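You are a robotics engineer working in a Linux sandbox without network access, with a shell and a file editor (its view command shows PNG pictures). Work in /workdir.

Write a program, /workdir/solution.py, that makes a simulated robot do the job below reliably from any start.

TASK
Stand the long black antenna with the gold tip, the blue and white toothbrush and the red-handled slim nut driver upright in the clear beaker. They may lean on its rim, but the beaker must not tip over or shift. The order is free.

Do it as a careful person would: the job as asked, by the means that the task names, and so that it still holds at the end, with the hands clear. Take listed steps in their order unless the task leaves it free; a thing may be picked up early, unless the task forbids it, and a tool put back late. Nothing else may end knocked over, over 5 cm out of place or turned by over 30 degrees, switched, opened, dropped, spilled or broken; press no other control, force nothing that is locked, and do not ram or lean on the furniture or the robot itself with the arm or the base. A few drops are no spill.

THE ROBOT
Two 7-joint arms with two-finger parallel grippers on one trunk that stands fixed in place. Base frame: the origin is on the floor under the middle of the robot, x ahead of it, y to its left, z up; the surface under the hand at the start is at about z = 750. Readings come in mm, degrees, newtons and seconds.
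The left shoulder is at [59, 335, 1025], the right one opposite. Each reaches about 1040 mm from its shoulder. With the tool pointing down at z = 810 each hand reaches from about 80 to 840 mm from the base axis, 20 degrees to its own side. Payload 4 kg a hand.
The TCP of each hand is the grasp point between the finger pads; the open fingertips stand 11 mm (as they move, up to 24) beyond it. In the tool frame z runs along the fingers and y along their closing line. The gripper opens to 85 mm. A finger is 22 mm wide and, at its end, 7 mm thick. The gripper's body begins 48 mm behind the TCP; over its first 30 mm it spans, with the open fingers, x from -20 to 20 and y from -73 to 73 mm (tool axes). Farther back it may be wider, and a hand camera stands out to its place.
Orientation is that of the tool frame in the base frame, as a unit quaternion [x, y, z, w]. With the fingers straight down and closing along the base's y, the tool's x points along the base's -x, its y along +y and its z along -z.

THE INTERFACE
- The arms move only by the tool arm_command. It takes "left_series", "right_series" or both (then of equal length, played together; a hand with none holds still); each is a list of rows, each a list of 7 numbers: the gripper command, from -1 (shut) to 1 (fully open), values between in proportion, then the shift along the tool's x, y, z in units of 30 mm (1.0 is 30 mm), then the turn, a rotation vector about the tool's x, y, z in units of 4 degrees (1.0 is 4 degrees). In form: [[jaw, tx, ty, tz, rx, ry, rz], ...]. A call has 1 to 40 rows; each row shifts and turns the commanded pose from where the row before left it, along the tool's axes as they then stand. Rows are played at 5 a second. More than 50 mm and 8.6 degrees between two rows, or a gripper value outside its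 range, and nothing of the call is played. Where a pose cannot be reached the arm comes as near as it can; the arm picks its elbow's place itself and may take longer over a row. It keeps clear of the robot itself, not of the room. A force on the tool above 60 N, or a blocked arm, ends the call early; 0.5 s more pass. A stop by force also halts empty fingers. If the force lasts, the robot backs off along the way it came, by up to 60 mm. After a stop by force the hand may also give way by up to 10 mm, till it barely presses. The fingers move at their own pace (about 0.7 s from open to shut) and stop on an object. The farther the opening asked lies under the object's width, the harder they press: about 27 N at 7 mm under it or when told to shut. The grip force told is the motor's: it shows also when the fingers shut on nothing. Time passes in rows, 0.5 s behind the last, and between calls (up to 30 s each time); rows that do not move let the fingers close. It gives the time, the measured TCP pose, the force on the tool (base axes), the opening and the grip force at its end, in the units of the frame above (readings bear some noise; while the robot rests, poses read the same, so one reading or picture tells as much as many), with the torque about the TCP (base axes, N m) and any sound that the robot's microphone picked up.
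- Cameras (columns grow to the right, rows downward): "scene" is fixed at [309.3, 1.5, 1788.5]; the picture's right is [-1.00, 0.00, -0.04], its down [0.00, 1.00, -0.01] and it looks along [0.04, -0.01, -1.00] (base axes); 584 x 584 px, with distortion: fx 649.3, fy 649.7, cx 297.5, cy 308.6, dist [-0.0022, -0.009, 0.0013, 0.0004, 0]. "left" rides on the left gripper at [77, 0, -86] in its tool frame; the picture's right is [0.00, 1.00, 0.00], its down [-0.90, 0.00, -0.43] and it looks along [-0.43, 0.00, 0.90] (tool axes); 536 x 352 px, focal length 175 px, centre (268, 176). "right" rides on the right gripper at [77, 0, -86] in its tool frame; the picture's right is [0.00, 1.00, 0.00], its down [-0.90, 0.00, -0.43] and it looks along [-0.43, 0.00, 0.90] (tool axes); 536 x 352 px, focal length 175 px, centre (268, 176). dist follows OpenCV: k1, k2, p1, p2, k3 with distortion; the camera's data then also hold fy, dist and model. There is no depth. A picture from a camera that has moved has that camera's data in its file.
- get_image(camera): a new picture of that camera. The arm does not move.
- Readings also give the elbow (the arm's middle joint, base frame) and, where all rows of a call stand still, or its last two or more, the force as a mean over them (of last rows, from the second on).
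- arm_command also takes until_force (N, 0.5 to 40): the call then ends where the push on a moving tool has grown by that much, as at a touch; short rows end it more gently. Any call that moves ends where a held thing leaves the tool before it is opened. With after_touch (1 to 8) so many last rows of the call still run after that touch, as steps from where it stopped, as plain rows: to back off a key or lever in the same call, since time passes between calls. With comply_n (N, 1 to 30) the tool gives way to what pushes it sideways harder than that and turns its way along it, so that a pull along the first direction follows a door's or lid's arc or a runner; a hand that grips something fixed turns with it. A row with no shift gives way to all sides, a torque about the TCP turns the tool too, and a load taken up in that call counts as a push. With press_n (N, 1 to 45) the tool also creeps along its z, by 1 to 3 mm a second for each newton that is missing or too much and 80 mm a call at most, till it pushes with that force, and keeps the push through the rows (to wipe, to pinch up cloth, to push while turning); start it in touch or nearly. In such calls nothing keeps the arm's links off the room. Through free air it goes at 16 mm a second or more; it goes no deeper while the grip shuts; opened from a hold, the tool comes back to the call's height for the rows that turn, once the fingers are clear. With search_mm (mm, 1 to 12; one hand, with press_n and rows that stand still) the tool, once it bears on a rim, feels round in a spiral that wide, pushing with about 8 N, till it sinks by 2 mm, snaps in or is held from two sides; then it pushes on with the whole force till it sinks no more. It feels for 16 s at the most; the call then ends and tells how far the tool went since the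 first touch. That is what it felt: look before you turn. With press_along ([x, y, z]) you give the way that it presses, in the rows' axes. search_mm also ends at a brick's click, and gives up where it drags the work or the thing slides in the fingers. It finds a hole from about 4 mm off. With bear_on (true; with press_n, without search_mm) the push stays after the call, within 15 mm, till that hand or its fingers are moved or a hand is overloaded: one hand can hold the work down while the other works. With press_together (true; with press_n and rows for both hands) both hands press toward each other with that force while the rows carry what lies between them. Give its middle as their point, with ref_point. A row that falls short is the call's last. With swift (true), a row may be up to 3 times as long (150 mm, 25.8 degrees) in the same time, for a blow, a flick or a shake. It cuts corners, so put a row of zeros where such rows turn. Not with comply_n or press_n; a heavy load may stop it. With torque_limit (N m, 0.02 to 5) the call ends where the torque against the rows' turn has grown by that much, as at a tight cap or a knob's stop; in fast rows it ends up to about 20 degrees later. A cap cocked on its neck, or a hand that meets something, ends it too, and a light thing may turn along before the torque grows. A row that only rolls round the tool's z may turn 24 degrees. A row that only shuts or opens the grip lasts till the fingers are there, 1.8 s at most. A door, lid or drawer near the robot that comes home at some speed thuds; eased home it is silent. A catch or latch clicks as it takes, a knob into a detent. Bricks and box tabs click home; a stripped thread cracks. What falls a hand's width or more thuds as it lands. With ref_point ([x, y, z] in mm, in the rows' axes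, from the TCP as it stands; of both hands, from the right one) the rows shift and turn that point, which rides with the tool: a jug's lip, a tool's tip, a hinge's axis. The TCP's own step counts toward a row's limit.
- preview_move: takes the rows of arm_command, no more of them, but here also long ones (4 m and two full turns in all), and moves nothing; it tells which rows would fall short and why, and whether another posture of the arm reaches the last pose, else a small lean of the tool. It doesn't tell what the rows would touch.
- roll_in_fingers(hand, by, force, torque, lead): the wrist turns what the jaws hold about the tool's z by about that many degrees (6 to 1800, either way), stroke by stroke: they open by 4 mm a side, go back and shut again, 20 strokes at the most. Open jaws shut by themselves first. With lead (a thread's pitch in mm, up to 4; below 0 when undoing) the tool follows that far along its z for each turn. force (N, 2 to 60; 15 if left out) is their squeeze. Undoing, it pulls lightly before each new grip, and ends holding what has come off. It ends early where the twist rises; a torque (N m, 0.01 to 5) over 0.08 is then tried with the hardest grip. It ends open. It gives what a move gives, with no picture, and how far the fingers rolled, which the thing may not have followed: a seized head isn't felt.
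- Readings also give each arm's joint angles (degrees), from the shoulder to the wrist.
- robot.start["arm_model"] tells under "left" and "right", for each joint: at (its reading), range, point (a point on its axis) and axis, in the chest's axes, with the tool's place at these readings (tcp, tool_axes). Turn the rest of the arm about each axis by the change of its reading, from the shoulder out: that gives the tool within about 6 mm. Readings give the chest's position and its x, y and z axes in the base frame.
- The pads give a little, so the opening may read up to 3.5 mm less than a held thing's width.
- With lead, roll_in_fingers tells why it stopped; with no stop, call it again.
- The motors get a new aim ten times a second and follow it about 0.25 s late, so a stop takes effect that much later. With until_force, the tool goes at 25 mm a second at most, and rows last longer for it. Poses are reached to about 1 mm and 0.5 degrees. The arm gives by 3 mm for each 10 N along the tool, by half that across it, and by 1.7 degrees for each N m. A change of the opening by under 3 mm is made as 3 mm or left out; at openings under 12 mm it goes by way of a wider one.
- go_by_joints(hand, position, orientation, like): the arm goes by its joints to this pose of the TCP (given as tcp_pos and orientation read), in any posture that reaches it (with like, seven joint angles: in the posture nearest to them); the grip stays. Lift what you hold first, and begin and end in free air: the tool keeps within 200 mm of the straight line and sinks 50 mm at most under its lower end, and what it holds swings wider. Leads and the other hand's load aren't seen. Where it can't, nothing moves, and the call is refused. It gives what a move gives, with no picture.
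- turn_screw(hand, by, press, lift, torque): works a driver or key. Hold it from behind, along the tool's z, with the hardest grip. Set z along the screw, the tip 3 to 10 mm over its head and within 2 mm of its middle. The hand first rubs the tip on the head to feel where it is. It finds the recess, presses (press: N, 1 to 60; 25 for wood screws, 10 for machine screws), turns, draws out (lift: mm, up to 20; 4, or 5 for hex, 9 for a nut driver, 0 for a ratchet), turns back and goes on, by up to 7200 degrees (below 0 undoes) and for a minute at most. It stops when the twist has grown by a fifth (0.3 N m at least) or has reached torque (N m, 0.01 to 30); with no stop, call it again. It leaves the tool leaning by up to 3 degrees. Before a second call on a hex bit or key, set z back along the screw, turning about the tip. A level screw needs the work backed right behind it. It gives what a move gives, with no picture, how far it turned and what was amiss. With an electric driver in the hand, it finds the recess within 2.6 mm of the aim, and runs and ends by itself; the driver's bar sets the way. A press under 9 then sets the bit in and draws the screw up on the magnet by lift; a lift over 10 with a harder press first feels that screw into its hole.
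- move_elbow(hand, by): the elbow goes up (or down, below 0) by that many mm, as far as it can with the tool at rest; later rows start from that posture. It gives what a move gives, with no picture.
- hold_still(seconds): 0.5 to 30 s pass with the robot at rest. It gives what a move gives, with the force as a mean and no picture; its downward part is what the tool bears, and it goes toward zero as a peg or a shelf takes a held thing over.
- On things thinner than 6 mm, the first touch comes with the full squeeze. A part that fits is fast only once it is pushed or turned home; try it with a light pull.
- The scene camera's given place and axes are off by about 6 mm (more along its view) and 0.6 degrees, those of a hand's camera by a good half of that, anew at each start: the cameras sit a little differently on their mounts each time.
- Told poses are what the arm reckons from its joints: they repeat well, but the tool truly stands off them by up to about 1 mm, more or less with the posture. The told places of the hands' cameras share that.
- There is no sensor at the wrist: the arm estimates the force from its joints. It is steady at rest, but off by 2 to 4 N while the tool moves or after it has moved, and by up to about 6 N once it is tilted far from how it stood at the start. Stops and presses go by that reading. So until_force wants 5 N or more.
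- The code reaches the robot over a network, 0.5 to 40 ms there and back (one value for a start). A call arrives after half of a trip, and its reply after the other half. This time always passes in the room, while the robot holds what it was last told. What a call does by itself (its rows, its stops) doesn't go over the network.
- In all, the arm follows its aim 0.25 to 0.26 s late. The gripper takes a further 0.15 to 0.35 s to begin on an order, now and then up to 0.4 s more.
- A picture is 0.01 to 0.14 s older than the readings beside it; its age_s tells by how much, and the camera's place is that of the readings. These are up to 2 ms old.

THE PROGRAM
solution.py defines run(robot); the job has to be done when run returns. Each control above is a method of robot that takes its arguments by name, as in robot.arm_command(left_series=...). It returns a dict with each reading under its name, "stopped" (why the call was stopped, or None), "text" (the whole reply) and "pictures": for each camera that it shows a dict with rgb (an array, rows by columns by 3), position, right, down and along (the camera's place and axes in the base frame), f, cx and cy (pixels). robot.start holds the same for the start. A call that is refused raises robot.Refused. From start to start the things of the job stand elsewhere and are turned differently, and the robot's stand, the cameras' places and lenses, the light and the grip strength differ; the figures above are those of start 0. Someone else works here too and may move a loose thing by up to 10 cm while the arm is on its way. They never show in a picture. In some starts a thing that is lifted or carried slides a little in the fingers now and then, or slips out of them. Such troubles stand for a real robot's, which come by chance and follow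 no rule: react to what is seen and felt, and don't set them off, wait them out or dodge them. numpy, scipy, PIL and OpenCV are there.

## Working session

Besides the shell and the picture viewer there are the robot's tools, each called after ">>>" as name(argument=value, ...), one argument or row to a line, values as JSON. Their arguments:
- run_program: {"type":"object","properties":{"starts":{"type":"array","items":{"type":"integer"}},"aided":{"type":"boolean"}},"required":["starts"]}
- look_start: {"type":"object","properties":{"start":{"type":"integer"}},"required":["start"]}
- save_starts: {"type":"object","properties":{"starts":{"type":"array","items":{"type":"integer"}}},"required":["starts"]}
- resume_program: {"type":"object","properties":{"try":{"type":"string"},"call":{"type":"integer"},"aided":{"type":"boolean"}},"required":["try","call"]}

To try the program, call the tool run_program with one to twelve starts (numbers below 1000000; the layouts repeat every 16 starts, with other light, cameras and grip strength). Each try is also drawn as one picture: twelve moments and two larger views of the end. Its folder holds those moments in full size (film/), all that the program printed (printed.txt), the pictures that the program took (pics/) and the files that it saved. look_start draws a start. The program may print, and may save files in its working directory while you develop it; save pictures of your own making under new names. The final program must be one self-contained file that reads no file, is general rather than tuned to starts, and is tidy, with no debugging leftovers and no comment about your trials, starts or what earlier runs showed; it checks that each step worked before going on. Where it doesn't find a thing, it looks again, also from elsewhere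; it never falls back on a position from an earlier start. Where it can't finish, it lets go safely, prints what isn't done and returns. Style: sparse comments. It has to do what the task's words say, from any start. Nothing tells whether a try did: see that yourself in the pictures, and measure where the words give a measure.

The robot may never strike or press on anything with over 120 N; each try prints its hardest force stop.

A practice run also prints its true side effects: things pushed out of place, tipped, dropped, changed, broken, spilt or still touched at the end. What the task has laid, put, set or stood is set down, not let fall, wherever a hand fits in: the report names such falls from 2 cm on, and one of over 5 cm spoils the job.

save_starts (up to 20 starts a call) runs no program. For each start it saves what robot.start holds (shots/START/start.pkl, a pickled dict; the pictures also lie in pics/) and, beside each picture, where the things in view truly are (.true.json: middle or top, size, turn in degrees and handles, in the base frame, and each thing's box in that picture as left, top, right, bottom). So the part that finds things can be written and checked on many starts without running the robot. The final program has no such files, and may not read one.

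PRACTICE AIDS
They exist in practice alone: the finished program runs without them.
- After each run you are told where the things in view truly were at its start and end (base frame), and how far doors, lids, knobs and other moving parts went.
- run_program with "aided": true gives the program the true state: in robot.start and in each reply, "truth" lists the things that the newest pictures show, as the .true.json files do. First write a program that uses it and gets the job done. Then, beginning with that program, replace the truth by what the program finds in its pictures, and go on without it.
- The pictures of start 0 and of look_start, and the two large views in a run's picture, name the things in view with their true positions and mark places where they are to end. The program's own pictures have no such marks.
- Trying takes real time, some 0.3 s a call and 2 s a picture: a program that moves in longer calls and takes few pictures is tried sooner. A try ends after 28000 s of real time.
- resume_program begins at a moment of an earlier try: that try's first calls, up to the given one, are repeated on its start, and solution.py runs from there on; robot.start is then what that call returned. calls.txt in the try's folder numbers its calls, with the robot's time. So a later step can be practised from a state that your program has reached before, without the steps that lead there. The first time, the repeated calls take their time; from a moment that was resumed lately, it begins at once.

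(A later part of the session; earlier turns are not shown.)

```bash
cd /workdir; ls; ls dev runs; wc -l dev/*.py; cat dev/p1_kin.py
```

```text
dev
pics
runs
shots
solution.py
start0
dev:
exp2.py
exp3.py
explore1.py
geo.py
lib.py
mounts.pkl
p1_kin.py
p2_models.py
p3_vision.py
p4_motion.py
p5_plan.py

runs:
002_start0
004_start2
005_start0
006_start10
006_start15
006_start2
006_start4
006_start5
006_start9
   56 dev/exp2.py
   28 dev/exp3.py
   48 dev/explore1.py
   20 dev/geo.py
   33 dev/lib.py
  212 dev/p1_kin.py
   96 dev/p2_models.py
  215 dev/p3_vision.py
  183 dev/p4_motion.py
  226 dev/p5_plan.py
 1117 total
"""Stands a nut driver, a toothbrush and an antenna in a clear beaker. Units: mm, radians, base frame."""
import cv2
import numpy as np
from scipy.optimize import least_squares
from scipy.sparse.csgraph import dijkstra
from scipy.spatial.transform import Rotation

TABLE = 750.0
EX, EY, UP = np.eye(3)
HANDS = ("left", "right")
rad = np.radians
norm = np.linalg.norm


# ---------------------------------------------------------------- geometry

def unit(v):
    v = np.asarray(v, float)
    return v / np.maximum(norm(v, axis=-1, keepdims=True), 1e-9)


def dot(a, b):
    return np.sum(a * b, axis=-1)


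def rot(vec):
    vec = np.asarray(vec, float)
    return Rotation.from_rotvec(vec.reshape(-1, 3)).as_matrix().reshape(vec.shape + (3,))


def turn(axis, angle):
    return rot(np.asarray(angle, float)[..., None] * axis)


def rotvec(R):
    return Rotation.from_matrix(R.reshape(-1, 3, 3)).as_rotvec().reshape(R.shape[:-1])


def tr(R):
    return np.swapaxes(R, -1, -2)


def apply(R, v):
    return (R @ np.asarray(v, float)[..., None])[..., 0]


def heading(angle):
    angle = np.asarray(angle, float)
    return np.stack([np.cos(angle), np.sin(angle), 0 * angle], -1)


def pose(R, p):
    p = np.asarray(p, float)
    T = np.zeros(np.broadcast_shapes(R.shape[:-2], p.shape[:-1]) + (4, 4))
    T[..., :3, :3], T[..., :3, 3], T[..., 3, 3] = R, p, 1
    return T


def inverse(T):
    return pose(tr(T[..., :3, :3]), -apply(tr(T[..., :3, :3]), T[..., :3, 3]))


def place(T, points):
    return points @ tr(T[..., :3, :3]) + T[..., None, :3, 3]


def shifted(T, by):
    return pose(T[..., :3, :3], T[..., :3, 3] + by)


def between(A, B, t):
    t = np.asarray(t, float)[..., None]
    R = A[:3, :3] @ rot(t * rotvec(A[:3, :3].T @ B[:3, :3]))
    return pose(R, A[:3, 3] + t * (B[:3, 3] - A[:3, 3]))


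def frame(z, x):
    z = unit(z)
    x = unit(x - z * dot(x, z)[..., None])
    x, z = np.broadcast_arrays(x, z)
    return np.stack([x, np.cross(z, x), z], -1)


def combos(*values):
    return [g.ravel() for g in np.meshgrid(*values, indexing="ij")]


def wrap(angle):
    return (angle + np.pi) % (2 * np.pi) - np.pi


def gaps(a, b):
    """Least gap between each set of spheres a (..., n, 4) and the spheres b (m, 4)."""
    if not len(b):
        return np.full(a.shape[:-2], 1e3)
    flat = a.reshape((-1,) + a.shape[-2:])
    out = np.empty(len(flat))
    for i in range(0, len(flat), 256):
        c = flat[i:i + 256, :, :3]
        d2 = dot(c, c)[..., None] + dot(b[:, :3], b[:, :3]) - 2 * c @ b[:, :3].T
        out[i:i + 256] = ((np.sqrt(np.maximum(d2, 0)) - b[:, 3]).min(-1) - flat[i:i + 256, :, 3]).min(-1)
    return out.reshape(a.shape[:-2])


def place_spheres(T, spheres):
    centres = place(T, spheres[:, :3])
    return np.concatenate([centres, np.broadcast_to(spheres[:, 3:], centres.shape[:-1] + (1,))], -1)


# ---------------------------------------------------------------- the robot's shape and joints

def finger_swing(opening):
    return np.arccos((opening / 2 - 5.7) / 57.5) - np.arctan2(44, 37)


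def fingertip(opening):
    return 57.5 * np.sin(finger_swing(opening) + np.arctan2(44, 37)) - 33.0


def gripper_spheres(opening):
    """The gripper as spheres in the tool frame; the first eight are the fingers' ends."""
    a, tip, y = finger_swing(opening), fingertip(opening), opening / 2
    knuckle = np.array([30.6 + 31.5 * np.cos(a) + 3.8 * np.sin(a), -83.5 + 31.5 * np.sin(a) - 3.8 * np.cos(a)])
    pin = np.array([y + 25.5, tip - 51])
    ends = [(x, s * (y + 4), z, 6.5) for z in (tip - 6, tip - 17) for s in (1, -1) for x in (5, -5)]
    side = [(y + 6, tip - 29, 8), (y + 12, tip - 41, 10), (y + 3, tip - 50, 12)]
    side += [(*(pin + (knuckle - pin) * t), 10) for t in (0, 0.33, 0.67, 1)] + [(44, -80, 13)]
    links = [(x, s * v, z, r) for v, z, r in side for s in (1, -1) for x in (6, -6)]
    body = [(0, 18, -66, 22), (0, -18, -66, 22), (0, 20, -90, 26), (0, -20, -90, 26), (0, 0, -122, 44)]
    boxes = [(-44, v, z, 18) for v in (11, -11) for z in (-98, -114)] + [(81, 0, -102, 23), (52, 0, -118, 12)]
    wrist = [(58, v, -156, 28) for v in (25, -25)]
    return np.array(ends + links + body + boxes + wrist, float)


class Arm:
    LINKS = [(1, 3, np.linspace(0.15, 1, 7), 58), (3, 5, np.linspace(0.2, 1, 5), 56), (5, 6, [0.3, 0.6, 0.85], 48)]

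    def __init__(self, start, hand):
        model = start["arm_model"][hand]
        chest = pose(np.array(start["chest axes"]).T, start["chest position"])
        self.at, self.range = rad(model["at"]), rad(model["range"])
        self.axis = unit(np.array(model["axis"]) @ chest[:3, :3].T)
        self.point = place(chest, np.array(model["point"]))
        axes = np.array(model["tool_axes"])
        self.tool = chest @ pose(frame(axes[2], axes[0]), model["tcp"])
        points, axes, tool = self.chain(np.zeros(7))
        self.sign = np.sign(dot(axes, np.array([UP, EY] * 3 + [UP])))
        self.upright = tool[:3, :3]
        self.lengths = np.diff([points[1, 2], points[3, 2], points[5, 2], tool[2, 3]])
        self.side = np.sign(self.point[1, 1])

    def chain(self, q):
        R, t = np.broadcast_to(np.eye(3), q.shape[:-1] + (3, 3)), np.zeros(q.shape[:-1] + (3,))
        points, axes = [], []
        for i in range(7):
            points.append(R @ self.point[i] + t)
            axes.append(R @ self.axis[i])
            R = R @ turn(self.axis[i], q[..., i] - self.at[i])
            t = points[-1] - R @ self.point[i]
        return np.stack(points, -2), np.stack(axes, -2), pose(R, t) @ self.tool

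    def fk(self, q):
        return self.chain(q)[2]

    def spheres(self, q, hand_spheres):
        points, _, tool = self.chain(q)
        links = [np.concatenate([points[..., a, :] * (1 - t) + points[..., b, :] * t,
                                 np.full(q.shape[:-1] + (1,), r)], -1) for a, b, ts, r in self.LINKS for t in ts]
        return np.stack(links, -2), place_spheres(tool, hand_spheres)

    def refine(self, q, T, steps=4):
        """The joints nearest to q that reach T, and how far they miss it."""
        for step in range(steps + 1):
            points, axes, tool = self.chain(q)
            error = np.concatenate([T[..., :3, 3] - tool[..., :3, 3],
                                    300 * rotvec(T[..., :3, :3] @ tr(tool[..., :3, :3]))], -1)
            if step == steps:
                return q, norm(error, axis=-1)
            J = tr(np.concatenate([np.cross(axes, tool[..., None, :3, 3] - points), 300 * axes], -1))
            dq = apply(tr(J), np.linalg.solve(J @ tr(J) + 100 * np.eye(6), error[..., None])[..., 0])
            q = q + dq / np.maximum(1, np.abs(dq).max(-1, keepdims=True) / 0.4)

    def postures(self, T):
        """Rough joints (n, k, 7) for poses (n, 4, 4), over elbow swivels and both wrist flips."""
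        upper, fore, hand = self.lengths
        swivel, flip = combos(rad(np.arange(-75, 76, 15)), [1, -1])
        reach = (T[:, :3, 3] - hand * T[:, :3, 2] - self.point[1])[:, None]
        span = np.clip(norm(reach, axis=-1, keepdims=True), 150, upper + fore - 0.01)
        along = unit(reach)
        lift = unit(UP - along * along[..., 2:])
        out = lift * np.cos(swivel)[:, None] + np.cross(along, lift) * np.sin(swivel)[:, None]
        a = (upper ** 2 - fore ** 2 + span ** 2) / (2 * span)
        elbow = a * along + np.sqrt(upper ** 2 - a ** 2) * out
        q1, q2 = np.arctan2(elbow[..., 1], elbow[..., 0]), np.arccos(elbow[..., 2] / upper)
        R = turn(UP, q1) @ turn(EY, q2)
        f = apply(tr(R), unit(span * along - elbow))
        q3, q4 = np.arctan2(f[..., 1], f[..., 0]), np.arccos(np.clip(f[..., 2], -1, 1))
        W = tr(R @ turn(UP, q3) @ turn(EY, q4)) @ T[:, None, :3, :3] @ self.upright.T
        q5 = np.arctan2(flip * W[..., 1, 2], flip * W[..., 0, 2])
        q6 = flip * np.arccos(np.clip(W[..., 2, 2], -1, 1))
        q7 = np.arctan2(flip * W[..., 2, 1], -flip * W[..., 2, 0])
        return np.stack([q1, q2, q3, q4, q5, q6, q7], -1) * self.sign

    def margin(self, q):
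        return np.minimum(q - self.range[:, 0], self.range[:, 1] - q).min(-1)

    def strain(self, q):
        """Grows toward the joints' ends and a straight wrist, elbow or shoulder; infinite beyond them."""
        room = np.degrees(np.concatenate([q - self.range[:, 0], self.range[:, 1] - q, q[..., [3]] - rad(8),
                                          np.abs(q[..., [1, 5]]) + rad(3)], -1))
        cost = (np.maximum(0, 1 - room / 28) ** 2).sum(-1) * 3 + 0.15 * q[..., 2] ** 2
        return np.where(room.min(-1) > 4, cost, np.inf)
```

```bash
cd /workdir; cat dev/p2_models.py; cat dev/p3_vision.py
```

```text
# ---------------------------------------------------------------- the things' shapes

RED, BLUE, DARK, PALE, GLASS = range(5)
RIM_Z, FLOOR_Z = 70.0, 3.0
RIM_INNER, RIM_OUTER, FLOOR_RADIUS = 31.3, 34.0, 27.0


def outline(colour, centres, tangents, radii, sides, weight=1.0, depth=None):
    """Edge elements: centre, tangent, side (0 at an end), two radii, colour, weight, depth of the colour."""
    centres = np.atleast_2d(centres)
    n = len(centres)
    radii = np.broadcast_to(radii, (n, 2))
    depth = radii.min(1) if depth is None else np.full(n, depth)
    return np.vstack([np.column_stack([centres, np.broadcast_to(unit(tangents), (n, 3)), np.full(n, side), radii,
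                                       np.full(n, colour), np.full(n, weight), depth]) for side in sides])


class Item:
    """A long thing. Its frame starts at the end that goes down; x runs along it, z is up while it lies."""

    def __init__(self, name, colour, rest, profile, bands, holds, tilts, flatness=0.0, curved=False):
        self.name, self.colour, self.rest, self.flatness, self.curved = name, colour, rest, flatness, curved
        self.holds, self.best_hold, self.tilts = holds, holds[0], tilts
        self.profile = np.array(profile, float)
        self.length = self.profile[-1, 0]
        parts = []
        for band_colour, a, b, weight, ends in bands:
            s = np.linspace(a + 4, b - 4, max(2, int((b - a) / 7)))
            parts.append(outline(band_colour, self.centre(s), self.tangent(s), self.radii(s), (1, -1), weight))
            for s, way, kind in ((a, -1, ends[0]), (b, 1, ends[1])):
                r = self.radii(s - way * 5).min() if kind == "o" else 0.0
                if kind != "-":
                    parts.append(outline(band_colour, self.centre(s - way * r), way * self.tangent(s),
                                         (r, self.radii(s).min() - r if kind == "|" else 0), (0,), 2.5 * weight, 9))
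        self.edges = np.vstack(parts)
        first = self.radii(5).min()
        s = np.linspace(0.8 * first, self.length - 4, int(self.length / 6))
        self.spheres = np.column_stack([self.centre(s), self.radii(s).max(-1)])

    def centre(self, s):
        s = np.asarray(s, float)
        return np.stack([s, np.interp(s, self.profile[:, 0], self.profile[:, 1]), 0 * s], -1)

    def tangent(self, s):
        s = np.clip(s, 10, self.length - 10)
        return unit(self.centre(s + 10) - self.centre(s - 10))

    def radii(self, s):
        return np.stack([np.interp(s, self.profile[:, 0], self.profile[:, k]) for k in (2, 3)], -1)

    def lying(self, x, y, yaw, flipped=0):
        R = turn(UP, yaw) @ turn(EX, np.pi * flipped)
        return pose(R, np.stack(np.broadcast_arrays(x, y, TABLE + self.rest), -1) - R[..., 0] * self.length / 2)

    def middle(self, T):
        return place(T, self.centre([self.length / 2]))[..., 0, :]


# Profiles: place along the thing, its bend, half width, half height. Bands: colour, from, to, weight, kind of ends.
DRIVER = Item("nut driver", RED, 8.7,
              [(0, 0, 7.5, 7), (4, 0, 9.5, 9), (64, 0, 9.5, 9), (75, 0, 5.5, 5.5), (76, 0, 3, 3), (135, 0, 3, 3),
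               (139, 0, 5.7, 5.7), (156, 0, 5.7, 5.7)],
              [(RED, 0, 75, 1, "o|"), (PALE, 76, 135, 0.4, "--"), (PALE, 137, 156, 0.4, "-o")],
              holds=(118, 104), tilts=(0, 12, 24))
BRUSH = Item("toothbrush", BLUE, 4.5,
             [(0, 0, 5, 3.5), (8, 0, 6.5, 4.3), (40, 0, 7.4, 4.5), (75, 0, 7, 4.3), (95, 0, 5.3, 3.6),
              (125, 0, 4, 3), (152, 0, 3.6, 2.6), (162, 0, 6, 6), (190, 0, 5.5, 6)],
             [(PALE, 0, 23, 0.5, "o-"), (BLUE, 23, 95, 1, "||"), (PALE, 95, 158, 0.5, "--"),
              (PALE, 160, 190, 0.3, "-o")],
             holds=(120, 106, 136), tilts=(0, 7), flatness=0.7)
ANTENNA = Item("antenna", DARK, 4.5,
               [(s, y, 4.5, 4.5) for s, y in ((0, 0), (44, -0.4), (77, -0.2), (110, 2.2), (132, 5.1), (154, 9.2),
                                              (176, 15.8), (191, 22), (206, 30.5))],
               [(DARK, 12, 206, 1, "|o")], holds=(116, 102, 132), tilts=(0, 10), curved=True)
ITEMS = (DRIVER, BRUSH, ANTENNA)


def beaker_edges():
    ring, floor = heading(rad(np.arange(0, 360, 7.5))), heading(rad(np.arange(0, 360, 12)))
    return np.vstack([outline(GLASS, ring * 32.7 + UP * (RIM_Z - 0.7), np.cross(UP, ring), 1.3, (1, -1), 0.7),
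                      outline(GLASS, floor * FLOOR_RADIUS + UP * FLOOR_Z, np.cross(floor, UP), 0.0, (1,), 1, 20)])


def fingertip_edges():
    corners = np.array([(8.2, 51, 6), (8.2, 51, 9.8), (8.2, 43, 9.8), (-11, 43, 9.8), (-11, 43, -22)])
    parts = []
    for side in (1, -1):
        line = corners * (1, side, 1)
        for a, b, n in zip(line, line[1:], (2, 4, 7, 8)):
            parts.append(outline(DARK, np.linspace(a, b, n + 2)[1:-1], b - a, 0.0, (-side,), 1, 5))
    return np.vstack(parts)


BEAKER_EDGES, FINGERTIP_EDGES = beaker_edges(), fingertip_edges()


# ---------------------------------------------------------------- seeing

class View:
    """One picture as maps of how red, blue, dark, pale and glassy each pixel is, with the robot masked out."""

    def __init__(self, picture, hidden, mount=np.eye(4)):
        self.picture = picture
        self.told = pose(np.array([picture[k] for k in ("right", "down", "along")]).T, picture["position"])
        self.pose = self.told @ mount
        self.f = picture["f"]
        rgb = cv2.GaussianBlur(picture["rgb"].astype(np.float32), (0, 0), 0.5)
        r, g, b = np.moveaxis(rgb, -1, 0)
        wood = (r > 1.15 * g) & (r < 1.8 * g) & (g > 1.45 * b) & (r > 90)
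        if wood.sum() > 500:
            rgb = rgb * ((215, 150, 65) / np.median(rgb[wood], 0)).astype(np.float32)
        r, g, b = np.moveaxis(rgb, -1, 0)
        total, bright, tint = r + g + b + 30, rgb.max(-1), b / (r + 10)
        lit = np.clip((bright - 60) / 40, 0, 1)
        self.maps = np.clip(np.stack([np.minimum(r - 2 * g + b, 1.2 * (r - b)) / total / 0.45,
                                      ((b - r) / total + 0.12) / 0.3,
                                      (185 - bright) / 115,
                                      (tint - 0.35) / 0.45 * lit,
                                      (tint - 0.22) / 0.5 * lit]), 0, 1)
        self.wood = (np.abs(g / (r + 1) - 0.7) < 0.13) & (tint < 0.6) & (bright > 95)
        self.visible = ~self.covered(hidden)

    def covered(self, spheres):
        h, w = self.wood.shape
        v, u = np.mgrid[1:h:3, 1:w:3]
        rays = unit(np.stack([(u - self.picture["cx"]) / self.f, (v - self.picture["cy"]) / self.f, 1 + 0 * u], -1))
        centres = place(inverse(self.pose), spheres[:, :3])
        distance = norm(centres, axis=1)
        far = distance > spheres[:, 3] + 20
        hit = (rays @ unit(centres[far]).T > np.sqrt(1 - (spheres[far, 3] / distance[far]) ** 2)).any(-1)
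        return cv2.resize(hit.astype(np.uint8), (w, h), interpolation=cv2.INTER_NEAREST) > 0

    def pixels(self, local):
        depth = np.maximum(local[..., 2], 1.0)
        x, y = local[..., 0] / depth, local[..., 1] / depth
        if "dist" in self.picture:
            k1, k2, p1, p2, k3 = self.picture["dist"]
            r2 = np.minimum(x * x + y * y, 1.0)
            s = 1 + r2 * (k1 + r2 * (k2 + r2 * k3))
            x, y = x * s + 2 * p1 * x * y + p2 * (r2 + 2 * x * x), y * s + p1 * (r2 + 2 * y * y) + 2 * p2 * x * y
        return self.picture["cx"] - 0.5 + self.f * x, self.picture["cy"] - 0.5 + self.picture.get("fy", self.f) * y

    def sample(self, image, u, v):
        u, v = (np.clip(c, -9, 2000).astype(np.float32) for c in (u, v))
        shape = (-1, u.shape[-1])
        return cv2.remap(image, u.reshape(shape), v.reshape(shape), cv2.INTER_LINEAR).reshape(u.shape)

    def sees(self, u, v):
        return self.sample(self.visible.astype(np.float32), u, v) > 0.99

    def on_plane(self, image, points):
        u, v = self.pixels(place(inverse(self.pose), points))
        return self.sample(image.astype(np.float32), u, v), self.sees(u, v)

    def contrast(self, edges, T, blur=1.0):
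        """For poses T (n, 4, 4): each edge element's colour step from inside to outside, and whether it is in view."""
        T = inverse(self.pose) @ T
        centre, along = place(T, edges[:, :3]), edges[:, 3:6] @ tr(T[:, :3, :3])
        side, wide, tall, colour, _, depth = edges[:, 6:].T
        ray = unit(centre)
        across = unit(np.cross(along, ray))
        end = (side == 0)[:, None]
        normal = np.where(end, np.cross(ray, across), across * side[:, None])
        upness = dot(across, T[:, None, :3, 2]) ** 2
        radius = np.where(side == 0, wide, np.sqrt(wide ** 2 * (1 - upness) + tall ** 2 * upness))
        facing = -unit(ray - along * dot(ray, along)[..., None])
        edge = centre + normal * radius[..., None] + facing * (tall * (side == 0))[:, None]
        (u, v), (u1, v1) = self.pixels(edge), self.pixels(edge + normal)
        scale = np.maximum(np.hypot(u1 - u, v1 - v), 1e-3)
        steps = np.maximum(blur * np.array([-2.2, -0.8, 0.8, 2.2])[:, None, None], -depth * scale)
        u, v = u + steps * (u1 - u) / scale, v + steps * (v1 - v) / scale
        seen = self.sees(u[1:3], v[1:3]).all(0) & (centre[..., 2] > 25)
        values = np.zeros(u.shape, np.float32)
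        for c in np.unique(colour):
            values[..., colour == c] = self.sample(self.maps[int(c)], u[..., colour == c], v[..., colour == c])
        step = (values[0] + values[1] - values[2] - values[3]) / 2
        return np.where(colour == GLASS, np.clip(step * 4, -0.5, 1), step), seen


def quality(views, edges, T):
    """The mean colour step over the outline that is in view, and the largest share of it in one view."""
    total = weight = share = 0
    for view in views:
        step, seen = view.contrast(edges, T[None])
        w = seen[0] * edges[:, 10]
        total, weight, share = total + w @ step[0], weight + w.sum(), max(share, w.sum() / edges[:, 10].sum())
    return total / max(weight, 1e-6), share


def fit(views, edges, make, start, spread, pull=0.0, rounds=9, count=160):
    """Cross-entropy search for the parameters whose pose make(parameters) lays the outline on the pictures."""
    rng = np.random.default_rng(0)
    start, spread = np.array(start, float), np.array(spread, float)
    shown = [view.contrast(edges, make(start[None]))[1] for view in views]
    best, cover = start, np.diag(spread ** 2)
    for k in range(rounds):
        tries = best + rng.standard_normal((count, len(start))) @ np.linalg.cholesky(cover).T
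        tries[0] = best
        T = make(tries)
        score = -pull * (((tries - start) / spread) ** 2).sum(1)
        for view, was_seen in zip(views, shown):
            if was_seen.any():
                step, seen = view.contrast(edges, T, 1 + max(0.0, 1 - 0.35 * k))
                score = score + np.where(seen, step, 0.25) @ (was_seen[0] * edges[:, 10]) / edges[:, 10].sum()
        elite = tries[np.argsort(-score)[:count // 10]]
        offsets = elite - best
        best = elite[:count // 20].mean(0)
        cover = 0.15 * cover + 0.45 * np.cov(elite.T) + 0.4 * offsets.T @ offsets / len(elite)
    return make(best[None])[0]


def nudged(T, pivot):
    """Parameters (shift, turn about the pivot), both in T's own axes, to poses."""
    def make(p):
        R = rot(p[:, 3:6])
        return T @ pose(R, pivot - R @ pivot + p[:, :3])
    return make


def fit_mount(views, tools):
    """How a hand's camera sits on its mount, from where the open fingertips appear in its pictures."""
    nominal = inverse(views[0].told) @ tools[0]
    middle = place(nominal, np.zeros((1, 3)))[0]
    bare = View(views[0].picture, np.zeros((0, 4)))
    bare.pose, bare.maps = np.eye(4), np.min([v.maps for v in views], 0)
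    seen = nominal
    for spread in ([3, 3, 3, 0.001, 0.001, 0.006], [1, 1, 1, 0.001, 0.001, 0.006]):
        shift = nudged(np.eye(4), middle)
        seen = fit([bare], FINGERTIP_EDGES, lambda p, T=seen: shift(p) @ T, np.zeros(6), spread, 0.002, 12, 400)
    return nominal @ inverse(seen), quality([bare], FINGERTIP_EDGES, seen)[0]


def fit_lying(views, item, T, spread=3.0):
    x, y, _ = T[:3, 3] + T[:3, 0] * item.length / 2
    start = (x, y, np.arctan2(T[1, 0], T[0, 0]))
    return fit(views, item.edges, lambda p: item.lying(*p.T, T[2, 2] < 0), start, (spread, spread, spread / 70))


def beaker_pose(xy):
    xy = np.asarray(xy, float)[..., :2]
    return pose(np.eye(3), np.concatenate([xy, np.full(xy.shape[:-1] + (1,), TABLE)], -1))


def fit_beaker(views, T, spread=3.0):
    return fit(views, BEAKER_EDGES, beaker_pose, T[:2, 3], (spread, spread), rounds=8, count=100)


def table_grid(cell, z, bounds=(130, 900, -700, 600)):
    x, y = np.meshgrid(np.arange(bounds[0], bounds[1], cell), np.arange(bounds[2], bounds[3], cell), indexing="ij")
    return np.stack([x, y, np.full(x.shape, TABLE + z)], -1)


def peaks(score, count, apart):
    score, found = score.copy(), []
    for _ in range(count):
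        i, j = np.unravel_index(np.argmax(score), score.shape)
        found.append((i, j))
        score[max(0, i - apart):i + apart, max(0, j - apart):j + apart] = -np.inf
    return found


def search_lying(view, item, count=3):
    """Likely poses of a lying item in one picture as (rating, pose), from its outline swept over the table."""
    cell, half = 2.5, 46
    grid = table_grid(cell, item.rest)
    image, seen = view.on_plane(view.maps[item.colour], grid)
    ridge = np.where(seen, image - cv2.blur(image, (11, 11)), 0).astype(np.float32)
    edges = item.edges[(item.edges[:, 9] == item.colour) & (item.edges[:, 6] == 1)]
    s = np.arange(edges[0, 0] - 4, edges[-1, 0] + 4, 1.0)
    yaws, flips = combos(rad(np.arange(0, 360, 5)), [0, 1] if item.curved else [0])
    best, which = np.full(image.shape, -1.0), np.zeros(image.shape, int)
    for k, (yaw, flip) in enumerate(zip(yaws, flips)):
        cells = np.round(place(item.lying(0, 0, yaw, flip), item.centre(s))[:, :2] / cell).astype(int) + half
        kernel = np.zeros((2 * half + 1, 2 * half + 1), np.float32)
        np.add.at(kernel, tuple(cells.T), 1 / len(s))
        score = cv2.filter2D(ridge, -1, kernel, borderType=cv2.BORDER_CONSTANT)
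        which[score > best] = k
        best = np.maximum(best, score)
    found = []
    for i, j in peaks(best, count, 30):
        T = item.lying(*grid[i, j, :2], yaws[which[i, j]], flips[which[i, j]])
        found.append(max((rated([view], item.edges, fit_lying([view], item, guess, 4))
                          for guess in (T, reversed_guess(item, T))), key=lambda f: f[0]))
    return found


def reversed_guess(item, T):
    """The pose with the item's coloured part in the same place, end for end."""
    s = item.edges[item.edges[:, 9] == item.colour, 0]
    a, b = item.centre([s.min(), s.max()])
    axis = np.cross(UP, unit(b - a)) if item.curved else UP
    return nudged(T, (a + b) / 2)(np.r_[0, 0, 0, axis * np.pi][None])[0]


def rated(views, edges, T):
    step, share = quality(views, edges, T)
    return step * np.sqrt(share), T


def search_beaker(view, count=6):
    cell = 2.0
    score = 0
    for z, rings in ((FLOOR_Z, ((10, 0.3), (23.5, 0.7), (30.5, -1))), (RIM_Z, ((32.7, 1), (28, -0.5), (37, -0.5)))):
        grid = table_grid(cell, z)
        image, seen = view.on_plane(view.maps[GLASS], grid)
        radius = cell * np.hypot(*np.mgrid[-22:23, -22:23])
        kernel = sum(w * (k := np.exp(-(radius - r) ** 2 / 3)) / k.sum() for r, w in rings)
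        score = score + cv2.filter2D(np.where(seen, np.minimum(image, 0.6), 0.2).astype(np.float32), -1, kernel)
    return [rated([view], BEAKER_EDGES, fit_beaker([view], beaker_pose(grid[i, j]))) for i, j in peaks(score, count, 15)]
```

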